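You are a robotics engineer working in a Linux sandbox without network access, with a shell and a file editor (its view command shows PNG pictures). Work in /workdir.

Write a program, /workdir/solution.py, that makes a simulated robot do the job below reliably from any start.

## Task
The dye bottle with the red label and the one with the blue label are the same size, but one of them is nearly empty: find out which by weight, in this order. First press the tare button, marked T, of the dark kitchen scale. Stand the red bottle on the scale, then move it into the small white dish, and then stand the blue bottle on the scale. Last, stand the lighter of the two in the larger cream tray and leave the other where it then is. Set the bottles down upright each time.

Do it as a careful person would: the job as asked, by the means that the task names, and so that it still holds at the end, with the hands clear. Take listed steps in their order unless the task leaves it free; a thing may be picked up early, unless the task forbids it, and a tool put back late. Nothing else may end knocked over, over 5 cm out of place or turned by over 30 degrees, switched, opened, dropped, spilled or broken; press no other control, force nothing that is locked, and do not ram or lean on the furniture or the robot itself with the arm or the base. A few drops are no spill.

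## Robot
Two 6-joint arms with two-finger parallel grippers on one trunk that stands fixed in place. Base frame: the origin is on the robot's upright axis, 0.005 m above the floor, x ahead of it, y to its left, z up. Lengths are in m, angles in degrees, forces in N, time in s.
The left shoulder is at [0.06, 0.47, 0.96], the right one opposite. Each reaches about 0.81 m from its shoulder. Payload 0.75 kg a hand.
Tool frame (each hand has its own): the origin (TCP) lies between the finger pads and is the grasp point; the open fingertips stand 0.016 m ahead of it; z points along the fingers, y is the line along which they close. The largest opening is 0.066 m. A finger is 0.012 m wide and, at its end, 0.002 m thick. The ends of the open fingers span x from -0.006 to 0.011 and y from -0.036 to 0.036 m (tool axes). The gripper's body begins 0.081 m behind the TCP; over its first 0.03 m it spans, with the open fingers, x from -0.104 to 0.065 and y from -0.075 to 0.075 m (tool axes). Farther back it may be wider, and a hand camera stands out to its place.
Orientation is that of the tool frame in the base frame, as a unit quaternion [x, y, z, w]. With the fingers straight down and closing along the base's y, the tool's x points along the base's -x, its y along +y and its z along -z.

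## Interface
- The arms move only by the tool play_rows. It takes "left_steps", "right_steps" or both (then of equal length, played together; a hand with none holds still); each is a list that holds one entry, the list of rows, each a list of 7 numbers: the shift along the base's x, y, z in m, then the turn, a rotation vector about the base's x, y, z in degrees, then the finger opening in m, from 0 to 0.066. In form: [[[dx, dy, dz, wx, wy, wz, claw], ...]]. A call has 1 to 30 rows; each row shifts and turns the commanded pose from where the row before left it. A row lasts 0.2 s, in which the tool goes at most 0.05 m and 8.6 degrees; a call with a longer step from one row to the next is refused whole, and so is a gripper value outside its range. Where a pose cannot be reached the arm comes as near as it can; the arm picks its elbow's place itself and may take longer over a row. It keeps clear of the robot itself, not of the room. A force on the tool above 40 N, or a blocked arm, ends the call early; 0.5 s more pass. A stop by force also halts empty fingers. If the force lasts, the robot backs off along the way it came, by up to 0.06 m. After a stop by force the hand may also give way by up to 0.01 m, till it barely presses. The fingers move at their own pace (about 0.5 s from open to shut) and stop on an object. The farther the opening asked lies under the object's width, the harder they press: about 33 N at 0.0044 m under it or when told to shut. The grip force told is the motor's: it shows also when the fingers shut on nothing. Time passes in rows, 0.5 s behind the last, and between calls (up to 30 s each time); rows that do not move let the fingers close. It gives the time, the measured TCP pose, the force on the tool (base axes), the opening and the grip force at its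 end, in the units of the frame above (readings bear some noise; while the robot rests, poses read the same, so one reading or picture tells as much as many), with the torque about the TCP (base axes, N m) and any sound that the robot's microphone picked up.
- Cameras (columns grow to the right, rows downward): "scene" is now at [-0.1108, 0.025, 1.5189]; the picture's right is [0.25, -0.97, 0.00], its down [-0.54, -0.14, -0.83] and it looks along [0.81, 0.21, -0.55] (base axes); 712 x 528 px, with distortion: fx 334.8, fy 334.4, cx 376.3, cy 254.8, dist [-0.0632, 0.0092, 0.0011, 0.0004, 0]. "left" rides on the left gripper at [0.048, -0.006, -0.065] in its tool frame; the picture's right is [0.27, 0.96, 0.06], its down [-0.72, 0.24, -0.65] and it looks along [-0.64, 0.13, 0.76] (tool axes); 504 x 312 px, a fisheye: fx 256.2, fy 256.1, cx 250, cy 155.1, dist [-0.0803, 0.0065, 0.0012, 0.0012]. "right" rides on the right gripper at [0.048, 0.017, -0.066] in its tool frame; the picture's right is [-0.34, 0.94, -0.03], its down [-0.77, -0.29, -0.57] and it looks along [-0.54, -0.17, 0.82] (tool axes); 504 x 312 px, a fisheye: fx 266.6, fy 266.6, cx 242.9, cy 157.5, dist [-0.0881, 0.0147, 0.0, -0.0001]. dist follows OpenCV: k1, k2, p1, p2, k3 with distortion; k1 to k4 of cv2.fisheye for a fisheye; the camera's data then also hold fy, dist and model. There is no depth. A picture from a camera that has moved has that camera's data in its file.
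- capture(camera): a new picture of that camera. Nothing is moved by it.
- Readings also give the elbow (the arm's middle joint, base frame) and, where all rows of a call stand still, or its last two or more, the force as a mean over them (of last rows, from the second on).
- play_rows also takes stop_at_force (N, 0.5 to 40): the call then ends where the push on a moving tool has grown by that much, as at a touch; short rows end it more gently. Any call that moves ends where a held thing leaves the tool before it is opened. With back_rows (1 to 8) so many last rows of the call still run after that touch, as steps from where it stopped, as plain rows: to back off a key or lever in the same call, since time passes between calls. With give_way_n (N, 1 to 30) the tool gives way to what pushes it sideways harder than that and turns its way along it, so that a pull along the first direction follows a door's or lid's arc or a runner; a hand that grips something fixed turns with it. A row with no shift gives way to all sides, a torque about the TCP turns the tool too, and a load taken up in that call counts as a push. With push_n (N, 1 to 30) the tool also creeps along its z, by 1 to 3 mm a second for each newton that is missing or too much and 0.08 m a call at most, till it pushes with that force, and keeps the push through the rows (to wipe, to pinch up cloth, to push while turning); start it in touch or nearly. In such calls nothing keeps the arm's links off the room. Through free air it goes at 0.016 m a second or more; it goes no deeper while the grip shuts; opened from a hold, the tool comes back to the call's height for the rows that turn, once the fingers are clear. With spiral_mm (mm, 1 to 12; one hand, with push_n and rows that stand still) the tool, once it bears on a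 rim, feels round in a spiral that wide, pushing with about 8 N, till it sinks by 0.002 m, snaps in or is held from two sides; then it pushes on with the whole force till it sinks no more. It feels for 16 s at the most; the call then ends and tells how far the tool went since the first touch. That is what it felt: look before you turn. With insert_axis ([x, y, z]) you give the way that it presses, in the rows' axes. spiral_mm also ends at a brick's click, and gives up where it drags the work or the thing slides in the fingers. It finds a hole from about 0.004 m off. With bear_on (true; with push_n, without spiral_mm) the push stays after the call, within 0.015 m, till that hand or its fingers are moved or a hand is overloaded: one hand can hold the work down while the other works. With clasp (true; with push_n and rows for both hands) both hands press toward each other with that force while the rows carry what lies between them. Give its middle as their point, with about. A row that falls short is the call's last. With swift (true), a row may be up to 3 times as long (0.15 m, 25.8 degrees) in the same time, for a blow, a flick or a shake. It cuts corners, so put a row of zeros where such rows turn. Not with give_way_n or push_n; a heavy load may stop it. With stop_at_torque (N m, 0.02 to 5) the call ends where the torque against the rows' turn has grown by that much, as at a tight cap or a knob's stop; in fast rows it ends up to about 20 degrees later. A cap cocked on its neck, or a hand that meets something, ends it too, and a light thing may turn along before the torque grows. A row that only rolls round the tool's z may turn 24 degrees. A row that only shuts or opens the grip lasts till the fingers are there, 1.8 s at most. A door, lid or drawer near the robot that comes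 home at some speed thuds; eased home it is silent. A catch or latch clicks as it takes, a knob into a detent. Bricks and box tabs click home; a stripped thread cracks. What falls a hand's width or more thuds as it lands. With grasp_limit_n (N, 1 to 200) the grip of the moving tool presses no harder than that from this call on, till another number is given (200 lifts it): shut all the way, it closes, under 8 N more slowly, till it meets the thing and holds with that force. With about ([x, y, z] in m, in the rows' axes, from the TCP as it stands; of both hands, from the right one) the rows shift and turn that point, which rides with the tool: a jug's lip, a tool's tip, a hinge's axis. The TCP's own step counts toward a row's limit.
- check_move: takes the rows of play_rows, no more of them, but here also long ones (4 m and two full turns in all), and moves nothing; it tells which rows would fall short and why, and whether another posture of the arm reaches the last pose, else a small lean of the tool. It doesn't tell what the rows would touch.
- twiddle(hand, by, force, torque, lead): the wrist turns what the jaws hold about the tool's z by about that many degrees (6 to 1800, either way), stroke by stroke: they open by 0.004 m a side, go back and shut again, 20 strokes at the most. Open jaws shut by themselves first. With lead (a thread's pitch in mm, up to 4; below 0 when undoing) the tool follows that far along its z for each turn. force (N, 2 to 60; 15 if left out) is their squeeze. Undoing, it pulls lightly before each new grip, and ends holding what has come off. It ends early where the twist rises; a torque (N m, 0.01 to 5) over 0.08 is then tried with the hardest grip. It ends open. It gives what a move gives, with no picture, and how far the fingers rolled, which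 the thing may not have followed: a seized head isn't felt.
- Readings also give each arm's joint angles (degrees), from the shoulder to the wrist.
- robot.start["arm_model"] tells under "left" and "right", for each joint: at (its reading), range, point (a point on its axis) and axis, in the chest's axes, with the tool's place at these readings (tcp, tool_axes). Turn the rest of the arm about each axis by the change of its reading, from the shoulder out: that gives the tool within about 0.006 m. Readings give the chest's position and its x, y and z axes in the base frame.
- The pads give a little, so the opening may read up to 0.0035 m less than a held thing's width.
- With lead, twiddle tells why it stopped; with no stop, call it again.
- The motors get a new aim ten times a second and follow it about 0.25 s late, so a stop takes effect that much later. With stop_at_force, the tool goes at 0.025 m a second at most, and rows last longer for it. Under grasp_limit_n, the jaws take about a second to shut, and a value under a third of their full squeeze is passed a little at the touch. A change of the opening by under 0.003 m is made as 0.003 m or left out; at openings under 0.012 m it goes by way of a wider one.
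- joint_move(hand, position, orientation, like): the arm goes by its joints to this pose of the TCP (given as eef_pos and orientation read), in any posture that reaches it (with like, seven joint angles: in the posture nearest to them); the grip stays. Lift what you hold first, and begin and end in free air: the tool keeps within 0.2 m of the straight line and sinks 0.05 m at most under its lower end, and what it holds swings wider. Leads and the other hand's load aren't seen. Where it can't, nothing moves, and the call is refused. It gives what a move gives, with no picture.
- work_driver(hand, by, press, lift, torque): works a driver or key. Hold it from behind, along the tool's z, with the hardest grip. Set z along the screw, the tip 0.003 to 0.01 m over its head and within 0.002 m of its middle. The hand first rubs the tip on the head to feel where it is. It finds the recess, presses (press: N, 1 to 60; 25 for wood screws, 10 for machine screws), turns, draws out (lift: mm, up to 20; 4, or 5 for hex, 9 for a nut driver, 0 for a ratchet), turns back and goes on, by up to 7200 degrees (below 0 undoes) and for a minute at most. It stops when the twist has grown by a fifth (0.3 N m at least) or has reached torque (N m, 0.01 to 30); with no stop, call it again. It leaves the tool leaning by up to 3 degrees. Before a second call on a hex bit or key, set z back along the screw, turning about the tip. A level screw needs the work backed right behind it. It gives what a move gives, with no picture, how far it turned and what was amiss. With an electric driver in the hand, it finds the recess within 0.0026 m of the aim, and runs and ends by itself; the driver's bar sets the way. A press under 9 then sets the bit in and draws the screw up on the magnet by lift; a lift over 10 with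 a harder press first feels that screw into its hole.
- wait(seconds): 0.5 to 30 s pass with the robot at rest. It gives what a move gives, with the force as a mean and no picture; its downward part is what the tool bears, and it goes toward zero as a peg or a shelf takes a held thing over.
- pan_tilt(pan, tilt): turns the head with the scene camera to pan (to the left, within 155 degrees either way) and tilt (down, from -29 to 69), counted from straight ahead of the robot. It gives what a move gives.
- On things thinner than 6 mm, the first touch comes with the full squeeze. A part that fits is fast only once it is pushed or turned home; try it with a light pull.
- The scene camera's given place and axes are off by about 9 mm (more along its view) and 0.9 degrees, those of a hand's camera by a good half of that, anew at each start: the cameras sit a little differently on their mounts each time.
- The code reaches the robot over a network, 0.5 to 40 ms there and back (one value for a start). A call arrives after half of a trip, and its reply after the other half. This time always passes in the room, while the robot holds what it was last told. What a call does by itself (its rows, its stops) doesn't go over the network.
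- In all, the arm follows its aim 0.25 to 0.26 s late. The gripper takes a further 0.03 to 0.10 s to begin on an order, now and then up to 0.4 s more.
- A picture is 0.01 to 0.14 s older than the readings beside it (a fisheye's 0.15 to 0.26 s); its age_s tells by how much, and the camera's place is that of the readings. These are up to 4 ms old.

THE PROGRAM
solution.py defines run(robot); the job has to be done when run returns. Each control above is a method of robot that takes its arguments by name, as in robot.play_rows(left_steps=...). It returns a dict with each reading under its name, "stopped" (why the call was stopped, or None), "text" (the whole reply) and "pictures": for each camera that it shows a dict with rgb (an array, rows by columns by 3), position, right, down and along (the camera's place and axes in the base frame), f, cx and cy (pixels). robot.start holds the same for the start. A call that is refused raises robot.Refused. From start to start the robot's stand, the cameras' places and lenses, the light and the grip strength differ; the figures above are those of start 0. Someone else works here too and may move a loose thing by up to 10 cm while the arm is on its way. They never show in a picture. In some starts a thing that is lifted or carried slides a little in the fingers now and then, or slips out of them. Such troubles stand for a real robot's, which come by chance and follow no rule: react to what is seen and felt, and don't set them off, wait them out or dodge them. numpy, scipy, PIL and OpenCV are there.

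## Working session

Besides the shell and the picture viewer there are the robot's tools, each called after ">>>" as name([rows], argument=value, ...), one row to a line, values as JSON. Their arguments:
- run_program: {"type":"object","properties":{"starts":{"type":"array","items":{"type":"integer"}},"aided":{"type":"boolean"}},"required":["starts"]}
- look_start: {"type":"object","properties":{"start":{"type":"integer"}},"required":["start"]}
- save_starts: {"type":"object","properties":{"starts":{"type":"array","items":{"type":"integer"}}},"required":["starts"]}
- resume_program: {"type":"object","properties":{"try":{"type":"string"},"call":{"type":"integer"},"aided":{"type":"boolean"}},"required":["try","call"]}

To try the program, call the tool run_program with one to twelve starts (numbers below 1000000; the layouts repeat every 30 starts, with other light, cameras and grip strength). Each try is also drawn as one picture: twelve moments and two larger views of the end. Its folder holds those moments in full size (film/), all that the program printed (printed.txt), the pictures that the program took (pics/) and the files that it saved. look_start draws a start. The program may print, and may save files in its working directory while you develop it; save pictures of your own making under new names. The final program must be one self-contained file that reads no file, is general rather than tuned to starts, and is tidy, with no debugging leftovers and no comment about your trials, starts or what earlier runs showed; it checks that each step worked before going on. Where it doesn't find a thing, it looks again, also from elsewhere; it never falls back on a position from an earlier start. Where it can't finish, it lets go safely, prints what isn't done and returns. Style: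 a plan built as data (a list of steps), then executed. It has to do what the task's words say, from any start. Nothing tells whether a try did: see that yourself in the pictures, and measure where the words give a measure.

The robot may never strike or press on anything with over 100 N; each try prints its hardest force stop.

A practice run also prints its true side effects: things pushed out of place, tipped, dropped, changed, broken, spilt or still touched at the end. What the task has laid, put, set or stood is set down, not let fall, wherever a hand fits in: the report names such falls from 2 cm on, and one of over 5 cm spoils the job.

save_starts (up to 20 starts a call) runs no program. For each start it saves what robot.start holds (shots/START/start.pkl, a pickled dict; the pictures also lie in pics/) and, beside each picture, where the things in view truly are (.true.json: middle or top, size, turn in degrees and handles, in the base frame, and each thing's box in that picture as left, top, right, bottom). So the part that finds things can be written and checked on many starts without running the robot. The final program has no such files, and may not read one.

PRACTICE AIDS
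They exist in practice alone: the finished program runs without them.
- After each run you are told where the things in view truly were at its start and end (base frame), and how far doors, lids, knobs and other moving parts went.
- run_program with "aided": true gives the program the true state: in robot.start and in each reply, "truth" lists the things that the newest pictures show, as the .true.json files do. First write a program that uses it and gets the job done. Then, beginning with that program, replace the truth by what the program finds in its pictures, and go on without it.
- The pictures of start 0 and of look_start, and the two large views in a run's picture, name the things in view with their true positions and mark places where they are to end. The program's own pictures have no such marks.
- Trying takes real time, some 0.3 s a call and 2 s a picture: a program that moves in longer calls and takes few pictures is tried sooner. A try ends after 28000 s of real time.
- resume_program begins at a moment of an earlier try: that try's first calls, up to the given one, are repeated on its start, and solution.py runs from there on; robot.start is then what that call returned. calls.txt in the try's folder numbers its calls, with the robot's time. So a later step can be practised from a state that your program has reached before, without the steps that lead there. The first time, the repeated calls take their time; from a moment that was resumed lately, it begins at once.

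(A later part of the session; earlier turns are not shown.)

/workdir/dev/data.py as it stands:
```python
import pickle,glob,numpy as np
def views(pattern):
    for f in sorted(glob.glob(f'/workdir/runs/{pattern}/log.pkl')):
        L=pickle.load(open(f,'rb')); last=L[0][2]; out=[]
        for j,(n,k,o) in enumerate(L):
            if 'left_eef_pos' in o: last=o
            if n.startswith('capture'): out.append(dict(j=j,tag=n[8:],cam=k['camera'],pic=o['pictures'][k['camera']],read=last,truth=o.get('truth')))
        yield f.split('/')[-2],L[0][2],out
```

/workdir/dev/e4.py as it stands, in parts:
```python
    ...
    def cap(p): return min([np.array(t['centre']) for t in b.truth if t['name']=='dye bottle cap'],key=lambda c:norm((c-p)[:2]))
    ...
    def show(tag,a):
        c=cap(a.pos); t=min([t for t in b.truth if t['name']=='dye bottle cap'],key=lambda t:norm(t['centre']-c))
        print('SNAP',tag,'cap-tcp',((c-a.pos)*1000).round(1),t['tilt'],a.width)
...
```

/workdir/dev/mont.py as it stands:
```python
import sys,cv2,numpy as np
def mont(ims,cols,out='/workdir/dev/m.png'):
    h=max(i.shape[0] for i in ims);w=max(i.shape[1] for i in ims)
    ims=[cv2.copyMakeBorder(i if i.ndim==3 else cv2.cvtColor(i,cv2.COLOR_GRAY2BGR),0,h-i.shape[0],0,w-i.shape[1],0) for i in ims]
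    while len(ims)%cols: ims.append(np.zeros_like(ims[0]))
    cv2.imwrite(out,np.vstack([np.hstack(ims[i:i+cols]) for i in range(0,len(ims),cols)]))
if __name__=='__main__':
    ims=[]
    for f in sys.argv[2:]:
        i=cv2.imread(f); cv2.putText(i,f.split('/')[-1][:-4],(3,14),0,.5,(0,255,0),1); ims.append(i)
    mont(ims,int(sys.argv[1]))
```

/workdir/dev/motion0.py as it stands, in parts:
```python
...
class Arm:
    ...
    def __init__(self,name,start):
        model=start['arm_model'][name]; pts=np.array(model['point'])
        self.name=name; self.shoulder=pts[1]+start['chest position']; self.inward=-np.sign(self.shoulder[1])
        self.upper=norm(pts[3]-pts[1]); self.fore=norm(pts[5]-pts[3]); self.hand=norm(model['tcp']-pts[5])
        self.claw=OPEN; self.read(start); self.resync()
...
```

```bash
cd /workdir; cat > src/a_head.py <<'E'
"""Weigh the red and the blue dye bottle on the kitchen scale and put the lighter one in the tray.

Shape models of the things are fitted to the edges in the pictures. One filter holds the things'
places, the table's height and the errors of cameras and wrists, so each picture refines them all.
The job itself is the list PLAN at the end of this file.
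"""
import itertools

import cv2
import numpy as np
from numpy.linalg import norm
from scipy.spatial.transform import Rotation

UP = np.array([0.0, 0.0, 1.0])
LEVEL = np.array([1.0, 1.0, 0.0])
DEGREE = np.pi / 180
OPEN = 0.066

# A bottle, along its axis from the middle of its cap.
CAP_RADIUS, CAP_HALF = 0.0185, 0.008
BODY_RADIUS, SHOULDER, LABEL_TOP, LABEL_FOOT, FOOT = 0.028, -0.036, -0.052, -0.108, -0.121
BOTTLES = ("red", "blue", "yellow")

# Flat things, from the middle of their footprint: half sizes and the height that a bottle stands on.
FLAT_HEIGHT = 0.018
HALF_SIZE = {"scale": (0.085, 0.11), "tray": (0.05, 0.065), "dish": (0.05, 0.04)}
FLOOR = {"scale": 0.018, "tray": 0.0035, "dish": 0.0035}
FLATS = tuple(HALF_SIZE)

# Parts of the scale; x runs along the display's text.
PAN = np.array([0.0, 0.018, FLAT_HEIGHT])
BUTTON = np.array([0.055, -0.086, 0.021])
DISPLAY = np.array([0.0, -0.086, 0.0185])
DISPLAY_HALF = (0.0315, 0.013)


class Failed(Exception):
    """A step could not be done."""


def unit(v):
    return v / np.maximum(norm(v, axis=-1, keepdims=True), 1e-12)


def turn(rotvec):
    return cv2.Rodrigues(np.asarray(rotvec, float))[0]


def turn_vector(rot):
    return Rotation.from_matrix(rot).as_rotvec()


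def heading(v):
    return np.arctan2(v[1], v[0])


def tilt_to(axis):
    """The rotation vector that leans the upright onto this axis."""
    return unit(np.cross(UP, axis)) * np.arccos(np.clip(axis[2], -1, 1))


def ring(radius, height, count=36):
    angle = np.arange(count) * 2 * np.pi / count
    return np.stack([radius * np.cos(angle), radius * np.sin(angle), np.full(count, height)], 1)


def carry(frame, points):
    """Points of a frame (origin, axes) in base coordinates."""
    return points @ frame[1].T + frame[0]
E
cat > src/c_vision.py <<'E'


# ------------------------------------------------------------------------------------ shape models
# An edge sample is a row of 10: point, tangent, outward direction, and the half width of a bright
# line (0 for a step that is brighter or more colourful on its inner side).

def samples(points, tangent, outward, line=0.0):
    shape = np.shape(points)
    return np.column_stack([points, np.broadcast_to(tangent, shape), np.broadcast_to(outward, shape),
                            np.full(shape[0], line)])


def stroke(start, end, outward, count, line=0.0):
    start, end = np.array(start, float), np.array(end, float)
    along = (np.arange(count)[:, None] + 0.5) / count
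    return samples(start + along * (end - start), unit(end - start), outward, line)


def rectangle(middle, half, corner, count, sign=1, line=0.0):
    sides = []
    for k, way in itertools.product((0, 1), (1, -1)):
        out, span = np.eye(3)[k] * way, np.eye(3)[1 - k] * (half[1 - k] - corner)
        at = middle + out * half[k]
        sides.append(stroke(at - span, at + span, out * sign, count, line))
    return np.concatenate(sides)


def rim_edges(name):
    return rectangle(UP * 0.0175, np.subtract(HALF_SIZE[name], 0.0015), 0.012, 14, line=0.003)


FLAT_EDGES = {
    "scale": np.concatenate([
        rectangle(UP * FLAT_HEIGHT, HALF_SIZE["scale"], 0.022, 12, sign=-1),
        rectangle(DISPLAY, DISPLAY_HALF, 0.003, 8),
        stroke(BUTTON + [0, -0.004, 0], BUTTON + [0, 0.001, 0], [1, 0, 0], 3, line=0.0025),
        stroke(BUTTON + [-0.003, 0.0035, 0], BUTTON + [0.003, 0.0035, 0], [0, 1, 0], 3, line=0.0025)]),
    "tray": rim_edges("tray"),
    "dish": rim_edges("dish"),
}


def finger_edges(width):
    """The outline of the two fingertips as their own camera sees it, in tool axes."""
    edges = []
    for side in (1, -1):
        def at(x, y, z):
            return [x, side * (width / 2 + y), z]
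        edges += [stroke(at(-0.004, 0.0022, 0.016), at(0.004, 0.0022, 0.016), [0, 0, -1], 4),
                  stroke(at(-0.0062, 0.0022, 0.013), at(-0.0106, 0.0022, -0.014), [1, 0, 0], 8),
                  stroke(at(0.0064, 0.0018, 0.014), at(0.0105, 0.0085, -0.004), [0, -side, 0], 8)]
    return np.concatenate(edges)


def finger_corners(width, side):
    corners = [(x * half, side * (width / 2 + y), z) for x in (1, -1) for half, y, z in
               ((0.006, 0.002, 0.016), (0.021, 0.002, -0.06), (0.018, 0.034, -0.04), (0.02, 0.05, -0.06))]
    return np.array(corners)


CAP_HULL = np.concatenate([ring(CAP_RADIUS, CAP_HALF), ring(CAP_RADIUS, -CAP_HALF)])
NECK_HULL = np.concatenate([ring(0.016, -CAP_HALF), ring(BODY_RADIUS, SHOULDER), ring(BODY_RADIUS, LABEL_TOP)])
LABEL_HULL = np.concatenate([ring(BODY_RADIUS, LABEL_TOP), ring(BODY_RADIUS, LABEL_FOOT)])
BASE_HULL = np.concatenate([ring(BODY_RADIUS, LABEL_FOOT), ring(BODY_RADIUS, FOOT)])


def bottle_parts(eye):
    """A bottle's convex parts, each with whether it is coloured, the farthest from the eye first."""
    parts = [(BASE_HULL, False), (LABEL_HULL, True), (NECK_HULL, False), (CAP_HULL, True)]
    return sorted(parts, key=lambda part: -abs(np.clip(eye[2], part[0][-1, 2], part[0][0, 2]) - eye[2]))


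def bottle_edges(eye):
    """The borders of a bottle's cap and label for an eye in the bottle's axes, hidden ones included."""
    edges = []
    for radius, top, foot in ((CAP_RADIUS, CAP_HALF, -CAP_HALF), (BODY_RADIUS, LABEL_TOP, LABEL_FOOT)):
        radial = ring(1, 0, 48)
        facing = np.sum(unit(eye - radial * radius - UP * top) * radial, 1)
        for height, way in ((top, 1), (foot, -1)):
            points, tangent = radial * radius + UP * height, np.cross(UP, radial)
            beyond = np.sign((eye[2] - height) * way)
            if height == CAP_HALF:
                shown, outward = facing * beyond < 0, radial
            else:
                shown, outward = facing > (0 if radius == CAP_RADIUS else 0.12), -beyond * radial
            edges.append(samples(points, tangent, outward)[shown])
        if norm(eye[:2]) > 2 * radius:
            for side in (1, -1):
                out = turn(UP * (heading(eye) + side * np.arccos(radius / norm(eye[:2]))))[:, 0]
                edges.append(stroke(out * radius + UP * (top - 0.003), out * radius + UP * (foot + 0.003),
                                    out, 3 if radius == CAP_RADIUS else 10))
    return np.concatenate(edges)


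# ---------------------------------------------------------------------------------------- pictures

def sample(image, pixels):
    flat = np.ascontiguousarray(pixels, np.float32).reshape(len(pixels), -1, 2)
    return cv2.remap(image, flat, None, cv2.INTER_LINEAR).reshape(pixels.shape[:-1])


class View:
    """One picture with its lens. A hand's camera is carried by the tool, the scene camera by itself."""

    def __init__(self, camera, picture, arm=None):
        self.camera, self.arm = camera, arm
        self.focal = np.array([picture["f"], picture.get("fy", picture["f"])])
        self.centre = np.array([picture["cx"], picture["cy"]])
        self.dist = np.r_[picture.get("dist", ()), np.zeros(5)]
        self.fisheye = picture.get("model") == "fisheye"
        self.pos = np.array(picture["position"], float)
        self.rot = Rotation.from_matrix(np.transpose([picture[k] for k in ("right", "down", "along")])).as_matrix()
        self.carrier = (arm.pos, arm.rot) if arm else (self.pos, self.rot)
        self.mount = (self.pos - self.carrier[0]) @ self.carrier[1], self.carrier[1].T @ self.rot
        self.tool = self.carrier

        red, green, blue = cv2.split(cv2.GaussianBlur(np.asarray(picture["rgb"], np.float32), (0, 0), 0.6))
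        self.grey = (red + 2 * green + blue) / 4
        self.tint = {"red": red - green, "blue": blue - red, "yellow": red - blue}
        self.coloured = {
            "red": (red > 1.45 * green + 12) & (red > 1.2 * blue + 8) & (green < blue + 0.16 * red),
            "blue": (blue > 1.25 * red + 12) & (blue > 1.1 * green + 4),
            "yellow": (green > 1.45 * blue + 12) & (red > 0.9 * green) & (green > 0.55 * red)}
        rows, columns = np.indices(self.grey.shape)
        reach = 0.475 * self.grey.shape[1] if self.fisheye else np.inf
        self.lit = (np.hypot(columns - self.centre[0], rows - self.centre[1]) < reach).astype(np.uint8)
        self.lit[:3], self.lit[-3:], self.lit[:, :3], self.lit[:, -3:] = 0, 0, 0, 0
        self.clear = self.lit

    def correct(self, mount_error, carrier_error):
        self.tool = self.carrier[0] + carrier_error[:3], self.carrier[1] @ turn(carrier_error[3:])
        self.pos = carry(self.tool, self.mount[0] + self.mount[1] @ mount_error[:3])
        self.rot = self.tool[1] @ self.mount[1] @ turn(mount_error[3:])

    def project(self, points):
        x, y, z = np.moveaxis((points - self.pos) @ self.rot, -1, 0)
        d = self.dist
        if self.fisheye:
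            r = np.hypot(x, y) + 1e-12
            t = np.minimum(np.arctan2(r, z), 1.8)
            gain = t * (1 + t**2 * (d[0] + t**2 * (d[1] + t**2 * (d[2] + t**2 * d[3])))) / r
            u, v = x * gain, y * gain
        else:
            z = np.maximum(z, 0.45 * np.hypot(x, y) + 1e-9)
            x, y = x / z, y / z
            r2 = x * x + y * y
            gain = 1 + r2 * (d[0] + r2 * (d[1] + r2 * d[4]))
            u = x * gain + 2 * d[2] * x * y + d[3] * (r2 + 2 * x * x)
            v = y * gain + 2 * d[3] * x * y + d[2] * (r2 + 2 * y * y)
        return np.stack([u, v], -1) * self.focal + self.centre

    def point_at(self, pixel, height):
        """Where the ray through a pixel meets the level plane at this height; None if it doesn't."""
        seen = ((np.asarray(pixel, float) - self.centre) / self.focal).reshape(1, 1, 2)
        plain = (cv2.fisheye.undistortPoints(seen, np.eye(3), self.dist[:4]) if self.fisheye
                 else cv2.undistortPoints(seen, np.eye(3), self.dist[:5]))
        ray = self.rot @ np.r_[plain.ravel(), 1]
        if ray[2] > -0.05 or height > self.pos[2]:
            return None
        return self.pos + ray * (height - self.pos[2]) / ray[2]

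    def paint(self, image, points, value, border=0):
        hull = cv2.convexHull(np.round(self.project(points)).astype(np.int32))
        cv2.fillConvexPoly(image, hull, value)
        if border:
            cv2.polylines(image, [hull], True, value, 2 * border)

    def draw_bottle(self, frame):
        """An image with 1 where the bottle is white and 2 where it is coloured."""
        image = np.zeros_like(self.lit)
        for hull, coloured in bottle_parts((self.pos - frame[0]) @ frame[1]):
            self.paint(image, carry(frame, hull), 2 if coloured else 1)
        return image

    def normals(self, frame, edges):
        """Each sample's pixel, its outward normal in the picture and the pixels per metre that way."""
        at, ahead, beside = (self.project(carry(frame, edges[:, :3] + 1e-3 * shift))
                             for shift in (0, edges[:, 3:6], edges[:, 6:9]))
        normal = unit(ahead - at)[:, ::-1] * [1, -1]
        across = np.sum((beside - at) * normal, 1)
        return at, normal * np.where(across < 0, -1, 1)[:, None], abs(across) * 1e3

    def trace(self, image, frame, edges, window, contrast):
        """Look across each sample for the real edge. Gives its pixel, its normal and whether it is there."""
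        at, normal, zoom = self.normals(frame, edges)
        steps = np.arange(-window, window + 0.1, 0.5)
        tangent = (normal[:, ::-1] * [1, -1])[:, None]

        def profile(shift):
            pixels = at[:, None] + normal[:, None] * (steps + shift[:, None])[..., None]
            return sum(sample(image, pixels + k * tangent) for k in (-1, 0, 1)) / 3

        line = edges[:, 9] > 0
        reach = np.where(line, np.maximum(1.7, edges[:, 9] * zoom), 1.2)
        inner, outer = profile(-reach), profile(reach)
        crest = (profile(-reach / 4) + profile(reach / 4)) / 2
        answer = np.where(line[:, None], 3 * crest - inner - outer - np.maximum(inner, outer), inner - outer)
        best = np.argmax(answer * np.exp(-0.5 * (steps / window)**2), 1)
        index = np.clip(best, 1, len(steps) - 2)
        before, peak, after = (answer[np.arange(len(at)), index + k] for k in (-1, 0, 1))
        shift = steps[index] + 0.5 * np.clip(0.5 * (before - after) / np.minimum(before - 2 * peak + after, -1e-6), -1, 1)
        return at + normal * shift[:, None], normal, (best == index) & (peak > contrast)


def search_flat(view, name, table, middle, radius, expected=None):
    """The pose of a flat thing that best suits the edges of the picture as laid out on the table."""
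    cell = 0.002 if radius < 0.4 else 0.0035
    count = int((radius + norm(HALF_SIZE[name])) / cell)
    axis = np.arange(-count, count + 1) * cell
    grid = np.stack(np.broadcast_arrays(axis[None, :], axis[:, None], 0.0), -1)
    pixels = view.project(grid + [middle[0], middle[1], table + FLAT_HEIGHT])
    plan = np.dstack([np.log(cv2.GaussianBlur(sample(view.grey, pixels), (0, 0), 0.6) + 20),
                      cv2.erode(sample(view.clear, pixels), np.ones((5, 5), np.uint8))])
    edges = FLAT_EDGES[name]
    span = int(radius / cell) - 1
    inside = grid[count - span:count + span + 1, count - span:count + span + 1]
    distance = norm(inside, axis=-1)
    folds = 1 if name == "scale" else 2
    best = -np.inf, None
    for yaw in np.arange(0, 360 // folds, 4) * DEGREE:
        grey, known = cv2.split(cv2.warpAffine(
            plan, cv2.getRotationMatrix2D((count, count), yaw / DEGREE, 1), plan.shape[:2]))
        answers = {}
        score = np.zeros(distance.shape, np.float32)
        for edge in edges:
            dx, dy, line = int(edge[6]), int(edge[7]), edge[9] > 0
            if (dx, dy, line) not in answers:
                inner, outer = (np.roll(grey, (k * dy, k * dx), (0, 1)) for k in (2, -2))
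                strength = ((3 * grey - inner - outer - np.maximum(inner, outer)) / 0.1 if line
                            else (inner - outer) / 0.25)
                answers[dx, dy, line] = cv2.blur(np.clip(strength, -0.2, 1) * known, (3, 3))
            x, y = np.round(edge[:2] / cell).astype(int) + count
            score += answers[dx, dy, line][y - span:y + span + 1, x - span:x + span + 1]
        score = score / len(edges) - (distance > radius)
        if expected is not None:
            turned = np.sin((yaw - expected) * folds / 2) * 2 / folds
            score += 0.06 * np.exp(-0.5 * ((distance / 0.015)**2 + (turned / 0.15)**2))
        peak = np.unravel_index(np.argmax(score), score.shape)
        if score[peak] > best[0]:
            best = score[peak], np.r_[(turn(UP * yaw) @ inside[peak])[:2] + middle[:2], 0, 0, 0, yaw]
    pose = best[1]
    if expected is not None:
        period = 2 * np.pi / folds
        pose[5] += period * np.round((expected - pose[5]) / period)
    return pose


def bottle_match(view, name, frame):
    """How well a bottle at this pose covers its colour in the picture, from 0 to 1."""
    drawn = view.draw_bottle(frame)
    x, y, w, h = cv2.boundingRect(drawn)
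    if not w:
        return 0.0
    pad = 2 + min(w, h) // 6
    box = np.s_[max(y - pad, 0):y + h + pad, max(x - pad, 0):x + w + pad]
    drawn, clear = drawn[box], view.clear[box] > 0
    near = cv2.dilate(drawn, np.ones((2 * pad + 1,) * 2, np.uint8)) > 0
    model, seen = (drawn == 2) & clear, view.coloured[name][box] & near & clear
    return np.sum(model & seen) / max(np.sum(model | seen), 0.4 * np.sum(drawn == 2), 150)


def climb(score, pose, steps):
    """Improve a pose by ever smaller steps along those of its entries that have one."""
    best = score(pose)
    for size in (1, 1, 0.5, 0.5, 0.25, 0.12):
        for k, way in itertools.product(np.flatnonzero(steps), (1, -1)):
            trial = pose + np.eye(6)[k] * steps[k] * size * way
            value = score(trial)
            if value > best:
                best, pose = value, trial
    return best, pose


# ------------------------------------------------------------------------------------- the filter

class Belief:
    """Mean and covariance of named blocks of six numbers: a shift and a rotation vector."""

    def __init__(self, names, mean=None, cov=None):
        self.index = {name: slice(6 * k, 6 * k + 6) for k, name in enumerate(names)}
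        self.mean = np.zeros(6 * len(names)) if mean is None else mean
        self.cov = np.zeros((6 * len(names),) * 2) if cov is None else cov

    def __getitem__(self, name):
        return self.mean[self.index[name]]

    def copy(self):
        return Belief(self.index, self.mean.copy(), self.cov.copy())

    def reset(self, name, mean, spread):
        block = self.index[name]
        self.mean[block], self.cov[block, :], self.cov[:, block] = mean, 0, 0
        self.loosen(name, spread)

    def loosen(self, name, spread):
        self.cov[self.index[name], self.index[name]] += np.diag(np.square(spread))

    @property
    def table(self):
        return self["table"][2]

    def frame_of(self, pose):
        return pose[:3] + UP * self.table, turn(pose[3:])

    def frame(self, name):
        return self.frame_of(self[name])

    def tool_error(self, hand):
        return self[hand, "wrist"] + self[hand, "posture"]

    def correct(self, view):
        view.correct(self[view.camera, "mount"], self.tool_error(view.camera) if view.arm else np.zeros(6))

    def fitted(self, view, name, points, pixels, normals, tolerance):
        """The belief after seeing these points of a thing on these edges, its cost and the misses."""
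        blocks = [(view.camera, "mount")]
        if name != "fingers":
            blocks += [name, "table"] + [(view.camera, part) for part in ("wrist", "posture") if view.arm]
        active = np.r_[tuple(self.index[block] for block in blocks)]
        active = active[np.diag(self.cov)[active] > 0]
        prior = self.cov[np.ix_(active, active)]
        stiffness = np.linalg.inv(prior)
        after = self.copy()

        def misses(change):
            after.mean[active] = self.mean[active] + change
            after.correct(view)
            frame = view.tool if name == "fingers" else after.frame(name)
            return np.sum((view.project(carry(frame, points)) - pixels) * normals, 1)

        noise = 1.8 if view.arm else 1.2
        change = np.zeros(len(active))
        for soft in (30, 4, 1.5, 1):
            miss = misses(change)
            slope = np.transpose([misses(change + nudge) - miss for nudge in np.eye(len(active)) * 1e-6]) * 1e6
            weighted = slope.T / (1 + (miss / (tolerance * soft))**2) / noise**2
            posterior = np.linalg.inv(stiffness + weighted @ slope)
            change = posterior @ weighted @ (slope @ change - miss)
        miss = misses(change)
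        gain = self.cov[:, active] @ stiffness
        after.mean = self.mean + gain @ change
        after.cov = self.cov - gain @ (prior - posterior) @ gain.T
        after.cov = (after.cov + after.cov.T) / 2
        cost = change @ stiffness @ change + np.sum(np.log1p((miss / tolerance)**2)) * (tolerance / noise)**2
        return after, cost, miss
E
cat > src/b_arm.py <<'E'


# ---------------------------------------------------------------------------------------- the arms

# The open gripper as balls in tool axes: x, y, z, radius.
FINGER_BALLS = np.array([(0, side * y, z, radius) for side in (1, -1) for y, z, radius in
                         ((0.037, 0.008, 0.008), (0.04, -0.008, 0.012), (0.046, -0.03, 0.018), (0.052, -0.058, 0.026))])
BODY_BALLS = np.array([(x, y, -0.096, 0.02) for x in (-0.018, 0.018) for y in (-0.058, -0.03, 0, 0.03, 0.058)]
                      + [(-0.082, y, z, 0.022) for y in (-0.008, 0.008) for z in (-0.1, -0.12)]
                      + [(-0.045, 0, -0.125, 0.022), (0, 0, -0.13, 0.036), (0, 0, -0.165, 0.036),
                         (0, 0, -0.2, 0.04), (0.052, 0, -0.074, 0.026)])


class Arm:
    """Kinematics and last readings of one arm.

    A posture is six angles: waist, upper arm from the upright, elbow bend, forearm roll, wrist bend
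    and wrist roll. The hand works with its camera on top, where it overlooks the table.
    """

    LOW = np.array([-150, -80, 19, -130, 14, -166]) * DEGREE
    HIGH = np.array([150, 75, 155, 130, 120, 166]) * DEGREE
    DEAD_BAND = np.array([0.25, 1.3, 0.95, 0.3, 0.3, 0.3]) * DEGREE

    def __init__(self, name, start):
        model = start["arm_model"][name]
        points = np.array(model["point"])
        self.name = name
        self.foot, self.shoulder = points[:2] + start["chest position"]
        self.inward = -np.sign(self.shoulder[1])
        self.upper, self.fore = norm(points[3] - points[1]), norm(points[5] - points[3])
        self.hand = norm(model["tcp"] - points[5])
        self.claw = OPEN
        self.read(start)
        self.resync()

    def read(self, reply):
        self.pos = np.array(reply[self.name + "_eef_pos"])
        self.rot = Rotation.from_quat(reply[self.name + "_orientation"]).as_matrix()
        self.width = reply[self.name + "_width"]
        self.force = np.array(reply[self.name + "_wrist_force"])
        self.q = self.joints(self.pos, self.rot)

    def resync(self):
        """Take the measured posture as the commanded one, as the robot does after a stop."""
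        self.aim = self.q.copy()
        self.slack = self.DEAD_BAND / 2

    def joints(self, pos, rot):
        wrist = pos - self.hand * rot[:, 2] - self.shoulder
        bend = np.arccos(np.clip((wrist @ wrist - self.upper**2 - self.fore**2) / (2 * self.upper * self.fore), -1, 1))
        lean = (np.arctan2(norm(wrist[:2]), wrist[2])
                - np.arctan2(self.fore * np.sin(bend), self.upper + self.fore * np.cos(bend)))
        m = (turn(UP * heading(wrist)) @ turn([0, lean + bend, 0])).T @ rot
        return np.array([heading(wrist), lean, bend, heading(m[:, 2]), np.arccos(np.clip(m[2, 2], -1, 1)),
                         np.arctan2(m[2, 1], -m[2, 0])])

    def chain(self, q):
        """Elbow, wrist and tool frame of a posture."""
        waist = turn(UP * q[0])
        fore = waist @ turn([0, q[1] + q[2], 0])
        rot = fore @ turn(UP * q[3]) @ turn([0, q[4], 0]) @ turn(UP * q[5])
        elbow = self.shoulder + waist @ [np.sin(q[1]), 0, np.cos(q[1])] * self.upper
        wrist = elbow + fore[:, 2] * self.fore
        return elbow, wrist, (wrist + rot[:, 2] * self.hand, rot)

    def pose(self, q):
        return self.chain(q)[2]

    def allows(self, q):
        return bool(np.all((q >= self.LOW) & (q <= self.HIGH)))

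    def posture(self, pos, pitch, swing):
        """Fingers level with each other, pitched down and swung inward from the way out of the shoulder."""
        yaw = heading(pos - self.shoulder) + self.inward * swing * DEGREE
        return self.joints(pos, turn(UP * yaw) @ turn([0, (90 + pitch) * DEGREE, 0]) @ turn(UP * np.pi))

    def parked(self):
        return self.posture(self.shoulder + [0.24, -self.inward * 0.15, 0.27], 55, 15)

    def balls(self, q):
        """Middles and radii of balls that hold the arm, the fingers first."""
        elbow, wrist, tool = self.chain(q)
        gripper = np.concatenate([FINGER_BALLS, BODY_BALLS])
        links = np.concatenate([np.linspace(wrist, elbow, 9), np.linspace(elbow, self.shoulder, 9)])
        return (np.concatenate([carry(tool, gripper[:, :3]), links]),
                np.r_[gripper[:, 3], np.full(len(links), 0.045)])

    def rows(self, path, step):
        """Rows from the measured posture through these; each joint's dead band is crossed as it reverses."""
        rows, here = [], self.q
        for goal in path:
            way = goal - here
            taken = np.where(way > 0.0012, self.slack, 0) - np.where(way < -0.0012, self.DEAD_BAND - self.slack, 0)
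            self.slack = self.slack - taken
            count = int(np.ceil(max(norm(self.pose(goal)[0] - self.pose(here)[0]) / step,
                                    abs(way).max() / (4 * step), 1)))
            aims = [self.aim + taken + way * k / count for k in range(1, count + 1)]
            while aims:
                (pos, rot), (next_pos, next_rot) = self.pose(self.aim), self.pose(aims[0])
                shift, spin = next_pos - pos, turn_vector(next_rot @ rot.T) / DEGREE
                if norm(shift) > 0.045 or norm(spin) > 8.4:
                    aims.insert(0, (self.aim + aims[0]) / 2)
                else:
                    rows.append([*shift.tolist(), *spin.tolist(), self.claw])
                    self.aim = aims.pop(0)
            here = goal
        return rows
E
cat > src/d_world.py <<'E'


class World:
    """What is known of the things and of the robot's own errors."""

    STANDING = np.array([0.03, 0.03, 0.0007, 0.005, 0.005, 0])
    LOOSE = np.array([0.03, 0.03, 0.015, 0.2, 0.2, 0])
    FLAT = np.array([0.03, 0.03, 0, 0, 0, 0.2])
    POSTURE = np.array([0.0012, 0.0012, 0.0012, 0.015, 0.015, 0.015])

    def __init__(self, arms):
        self.arms = arms
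        errors = [(arm.name, part) for arm in arms for part in ("mount", "wrist", "posture")]
        self.belief = Belief(["table", ("scene", "mount"), *errors, *FLATS, *BOTTLES])
        self.belief.reset("table", np.r_[UP * arms[0].foot[2], 0, 0, 0], [0, 0, 0.03, 0, 0, 0])
        self.belief.reset(("scene", "mount"), 0, [0.007, 0.007, 0.012, 0.012, 0.012, 0.012])
        for arm in arms:
            self.belief.reset((arm.name, "mount"), 0, [0.004, 0.004, 0.007, 0.007, 0.007, 0.007])
            self.belief.reset((arm.name, "wrist"), 0, [0.0015, 0.0015, 0.0015, 0.04, 0.04, 0.04])
        self.found = set()
        self.fallen = set()
        self.held = {}

    def frame(self, name):
        return self.belief.frame(name)

    def place(self, name):
        return self.frame(name)[0]

    def tool(self, arm):
        """Where the tool truly is."""
        error = self.belief.tool_error(arm.name)
        return arm.pos + error[:3], arm.rot @ turn(error[3:])

    def under(self, point):
        """The flat thing below a point, or None for the bare table."""
        for name in FLATS:
            origin, axes = self.frame(name)
            if name in self.found and np.all(abs((point - origin) @ axes)[:2] < HALF_SIZE[name]):
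                return name
        return None

    def observe(self, view, wanted):
        """Take a picture in. Gives the things that it shows; the wanted ones are sought far and wide."""
        if view.arm:
            self.belief.reset((view.camera, "posture"), 0, self.POSTURE)
            if view.arm.width > OPEN - 0.003:
                self.see_fingers(view)
        seen = set()
        order = [*self.held, "scale", *(name for name in BOTTLES if name not in self.held), "tray", "dish"]
        for name in order:
            self.belief.correct(view)
            self.mask(view, name)
            see = self.see_flat if name in FLATS else self.see_bottle
            if (name in wanted or name in self.found) and see(view, name, name in wanted):
                seen.add(name)
                self.found.add(name)
        self.belief.correct(view)
        return seen

    def mask(self, view, name):
        """Mark the part of the picture in which neither the robot nor a bottle hides this thing."""
        view.clear = view.lit.copy()
        for arm in self.arms:
            if arm is view.arm:
                for side in (1, -1):
                    view.paint(view.clear, carry(view.tool, finger_corners(arm.width, side)), 0, border=5)
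                continue
            for middle, radius in zip(*arm.balls(arm.q)):
                sight = unit(middle - view.pos)
                if sight @ view.rot[:, 2] > 0.4:
                    view.paint(view.clear, carry((middle, turn(tilt_to(sight))), ring(radius, 0, 12)), 0, border=1)
        for other in self.found.intersection(BOTTLES) - {name}:
            if name in FLATS or norm(self.place(other) - view.pos) < norm(self.place(name) - view.pos):
                size = 9 if view.arm else 3
                view.clear[cv2.dilate(view.draw_bottle(self.frame(other)), np.ones((size, size), np.uint8)) > 0] = 0
        if name == "dish" and "tray" in self.found:
            view.paint(view.clear, carry(self.frame("tray"), FLAT_EDGES["tray"][:, :3]), 0, border=2)

    def outline(self, view, name, belief):
        """A thing's frame, its edge samples that should show, the image they show in and how strongly."""
        belief.correct(view)
        if name == "fingers":
            return view.tool, finger_edges(view.arm.width), view.grey, 20
        frame = belief.frame(name)
        edges = FLAT_EDGES[name] if name in FLATS else bottle_edges((view.pos - frame[0]) @ frame[1])
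        at, normal, _ = view.normals(frame, edges)
        shown = sample(view.clear, at) > 0
        if name in FLATS:
            return frame, edges[shown], view.grey, 10 if name == "scale" else 5
        drawn = (view.draw_bottle(frame) == 2).astype(np.uint8)
        shown &= (sample(drawn, at - 2 * normal) > 0) & (sample(drawn, at + 2.5 * normal) == 0)
        return frame, edges[shown], view.tint[name], 8

    def snap(self, view, name, prior, windows):
        """Draw a thing's model onto the edges near it. Gives belief, cost, edge data and the counts
        of the samples that fit and that should show."""
        belief = prior
        for window in windows:
            frame, edges, image, contrast = self.outline(view, name, belief)
            if len(edges) < 10:
                return prior, np.inf, None, 0, 1
            pixels, normals, there = view.trace(image, frame, edges, window, contrast)
            data = edges[there, :3], pixels[there], normals[there]
            belief, cost, miss = prior.fitted(view, name, *data, max(window / 4, 0.8))
        return belief, cost, data, np.sum(abs(miss) < 1.2), len(edges)

    def see_fingers(self, view):
        doubt = np.sqrt(np.diag(self.belief.cov)[self.belief.index[view.camera, "mount"]][:3].max())
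        belief, cost, _, fitting, _ = self.snap(view, "fingers", self.belief, (24, 12, 6, 3) if doubt > 0.002 else (4, 3))
        if fitting >= 26 and cost < 30:
            self.belief = belief

    def accept(self, view, name, pose, spread, share, wanted, still=True):
        """Fit a thing from a rough pose, and keep its old place as evidence unless it has moved."""
        fresh = self.belief.copy()
        fresh.reset(name, pose, spread)
        fresh, cost, data, fitting, shown = self.snap(view, name, fresh, (8, 4, 3) if view.arm else (3, 2, 2))
        self.note = name, fitting, shown, cost, None  #DEV
        if fitting < max(share * shown, 12):
            return False
        if still and name in self.found:
            old = self.belief.copy()
            old.loosen(name, spread * 0.01)
            old, old_cost, _ = old.fitted(view, name, *data, 0.8)
            self.note = name, fitting, shown, cost, old_cost  #DEV
            if old_cost < cost + 20:
                self.belief = old
                return True
        if not wanted or fitting < 24:
            return False
        self.belief = fresh
        return True

    def see_flat(self, view, name, wanted):
        table = self.belief.table
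        if name in self.found:
            if not wanted and len(self.outline(view, name, self.belief)[1]) < 0.4 * len(FLAT_EDGES[name]):
                return False
            searches = [(self.place(name), radius, self.belief[name][5]) for radius in (0.03, 0.16)[:1 + wanted]]
        elif name == "scale":
            searches = [(self.arms[0].shoulder * [1, 0, 0] + [0.4, 0, 0], 0.75, None)]
        else:
            searches = [(self.place("scale"), 0.38, None)] if "scale" in self.found else []
        for search in searches:
            self.belief.correct(view)
            pose = search_flat(view, name, table, *search)
            if self.accept(view, name, pose, self.FLAT, 0.5 if name == "scale" else 0.7, wanted):
                return True
        return False

    def see_bottle(self, view, name, wanted):
        table = self.belief.table

        def standing(pose):
            return np.r_[pose[:2], FLOOR.get(self.under(pose[:3]), 0) - FOOT, 0, 0, 0]

        def match(pose):
            return bottle_match(view, name, self.belief.frame_of(pose))

        if name in self.held:
            score, pose = climb(match, self.belief[name].copy(), [0.004, 0.004, 0.004, 0.04, 0.04, 0])
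            return score > 0.55 and self.accept(view, name, pose, self.LOOSE, 0.5, True, still=False)
        guesses = [self.belief[name].copy()] if name in self.found else []
        spots = []
        _, _, stats, middles = cv2.connectedComponentsWithStats((view.coloured[name] & (view.clear > 0)).astype(np.uint8))
        for k in 1 + np.argsort(-stats[1:, cv2.CC_STAT_AREA])[:12]:
            for height in (0.045, 0.13):
                spot = view.point_at(middles[k], table + height)
                if stats[k, cv2.CC_STAT_AREA] > 40 and spot is not None and norm(spot[:2]) < 1.3:
                    spots.append(spot[:2] + unit((spot - view.pos)[:2]) * 0.015 * (height < 0.1))
        guesses += [np.r_[spot, 0, 0, 0, 0] for spot in spots]
        if not guesses:
            return False
        start = max(map(standing, guesses), key=match)
        score, pose = climb(match, start, [0.008, 0.008, 0.004, 0, 0, 0])
        self.score = score  #DEV
        fallen = False
        if wanted and spots and score < 0.7:
            lying = [np.r_[spot + 0.075 * axis[:2], 0.033, tilt_to(axis)] for spot in spots[:8] for axis in ring(1, 0, 12)]
            lying_score, lying_pose = max(
                (climb(match, guess, [0.008, 0.008, 0.004, 0.12, 0.12, 0])
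                 for guess in sorted(lying + guesses[:1], key=match)[-3:]), key=lambda result: result[0])
            fallen = lying_score > score + 0.08 and norm(lying_pose[3:]) > 0.5
            if fallen:
                score, pose = lying_score, lying_pose
        if score < 0.55:
            return False
        pose, spread = (pose, self.LOOSE) if fallen else (standing(pose), self.STANDING)
        if not self.accept(view, name, pose, spread, 0.55, wanted, still=fallen == (name in self.fallen)):
            return False
        self.fallen = self.fallen | {name} if fallen else self.fallen - {name}
        return True
E
cat > dev/t1.py <<'E'
import sys,time,pickle; sys.path.insert(0,'/workdir/dev')
exec(''.join(open(f'/workdir/src/{n}.py').read() for n in('a_head','b_arm','c_vision','d_world')))
from data import views
from mont import mont
np.set_printoptions(precision=1,suppress=True,linewidth=200)
TN={'scale':'kitchen scale','tray':'finished work tray','dish':'gem dish'}
def truth_of(T,name,p):
    if name in TN:
        L=[(np.array(t['centre'])-[0,0,.009] if 'centre' in t else np.array(t['top'])-[0,0,.003],t['yaw']) for t in T if t['name']==TN[name]]
    else: L=[(np.array(t['centre']),t['tilt']) for t in T if t['name']=='dye bottle cap']+[(np.array(t['centre'])+[0,0,.058],0) for t in T if t['name']=='dye bottle' and t['tilt']==0]
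    return min(L,key=lambda x:norm(x[0]-p)) if L else (None,None)
def overlay(w,view,pic,names):
    im=pic['rgb'][:,:,::-1].copy(); w.belief.correct(view); w.mask(view,'scale'); im[view.clear==0]=im[view.clear==0]*.75+np.array([40,0,40])
    im=cv2.resize(im,None,fx=2,fy=2)
    for n in names:
        w.mask(view,n); f,e,_,_=w.outline(view,n,w.belief)
        for u in view.project(carry(f,e[:,:3])): cv2.circle(im,tuple((u*2+.5).round().astype(int)),1,(0,255,0),-1)
    return im
if __name__=='__main__':
  ims=[]
  for run,st,V in views(sys.argv[1]):
    arms={h:Arm(h,st) for h in('left','right')}; w=World(list(arms.values())); print(run); k=-1
    for v in V:
        if v['tag']=='plan': k+=1
        if v['tag'] in('lift','over'): continue
        for a in arms.values(): a.read(v['read'])
        t=time.time(); view=View(v['cam'],v['pic'],arms.get(v['cam']))
        want=FLATS+BOTTLES if v['cam']=='scene' else ('scale',) if k<0 else (['red','red','blue','red'][k],)
        seen=w.observe(view,want)
        s=''
        for n in FLATS+BOTTLES:
            if n in seen:
                p,_=truth_of(v['truth'],n,w.place(n))
                s+=f' {n}{(w.place(n)-p)*1000 if p is not None and norm(w.place(n)-p)<.1 else "?"}'
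            elif n in want: s+=f' MISS-{n}'
        print(v['j'],v['tag'],v['cam'][0],f'{time.time()-t:.1f}',w.belief.tool_error(v['cam'])[3:]/DEGREE if view.arm else '',' '.join(s.split()))
        ims.append(overlay(w,view,v['pic'],list(seen)+(['fingers'] if view.arm else [])))
  pickle.dump(ims,open('/tmp/ims.pkl','wb'))
E
export OMP_NUM_THREADS=1; python3 dev/t1.py 008_start8; python3 -c "
import pickle,sys;sys.path.insert(0,'dev')
from mont import mont
i=pickle.load(open('/tmp/ims.pkl','rb'));mont([i[6][100:724,300:1308],i[1],i[4],i[5]],2)"
```

```text
008_start8
3 survey s 1.8  scale? MISS-tray dish? red[ -2.4 -1.1 -20.4] blue[ -4.5 1.7 -20.5] yellow?
6 btn l 0.2 [0.5 0.7 0.5] scale[-4.7 3.3 -9.8]Traceback (most recent call last):
  File "/workdir/dev/t1.py", line 37, in <module>
    ims.append(overlay(w,view,v['pic'],list(seen)+(['fingers'] if view.arm else [])))
               ~~~~~~~^^^^^^^^^^^^^^^^^^^^^^^^^^^^^^^^^^^^^^^^^^^^^^^^^^^^^^^^^^^^^^
  File "/workdir/dev/t1.py", line 16, in overlay
    w.mask(view,n); f,e,_,_=w.outline(view,n,w.belief)
    ~~~~~~^^^^^^^^
  File "<string>", line 596, in mask
  File "<string>", line 550, in place
  File "<string>", line 547, in frame
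  File "<string>", line 483, in frame
  File "<string>", line 462, in __getitem__
KeyError: 'fingers'
Traceback (most recent call last):
  File "<string>", line 4, in <module>
    i=pickle.load(open('/tmp/ims.pkl','rb'));mont([i[6][100:724,300:1308],i[1],i[4],i[5]],2)
                  ~~~~^^^^^^^^^^^^^^^^^^^^^
FileNotFoundError: [Errno 2] No such file or directory: '/tmp/ims.pkl'
```

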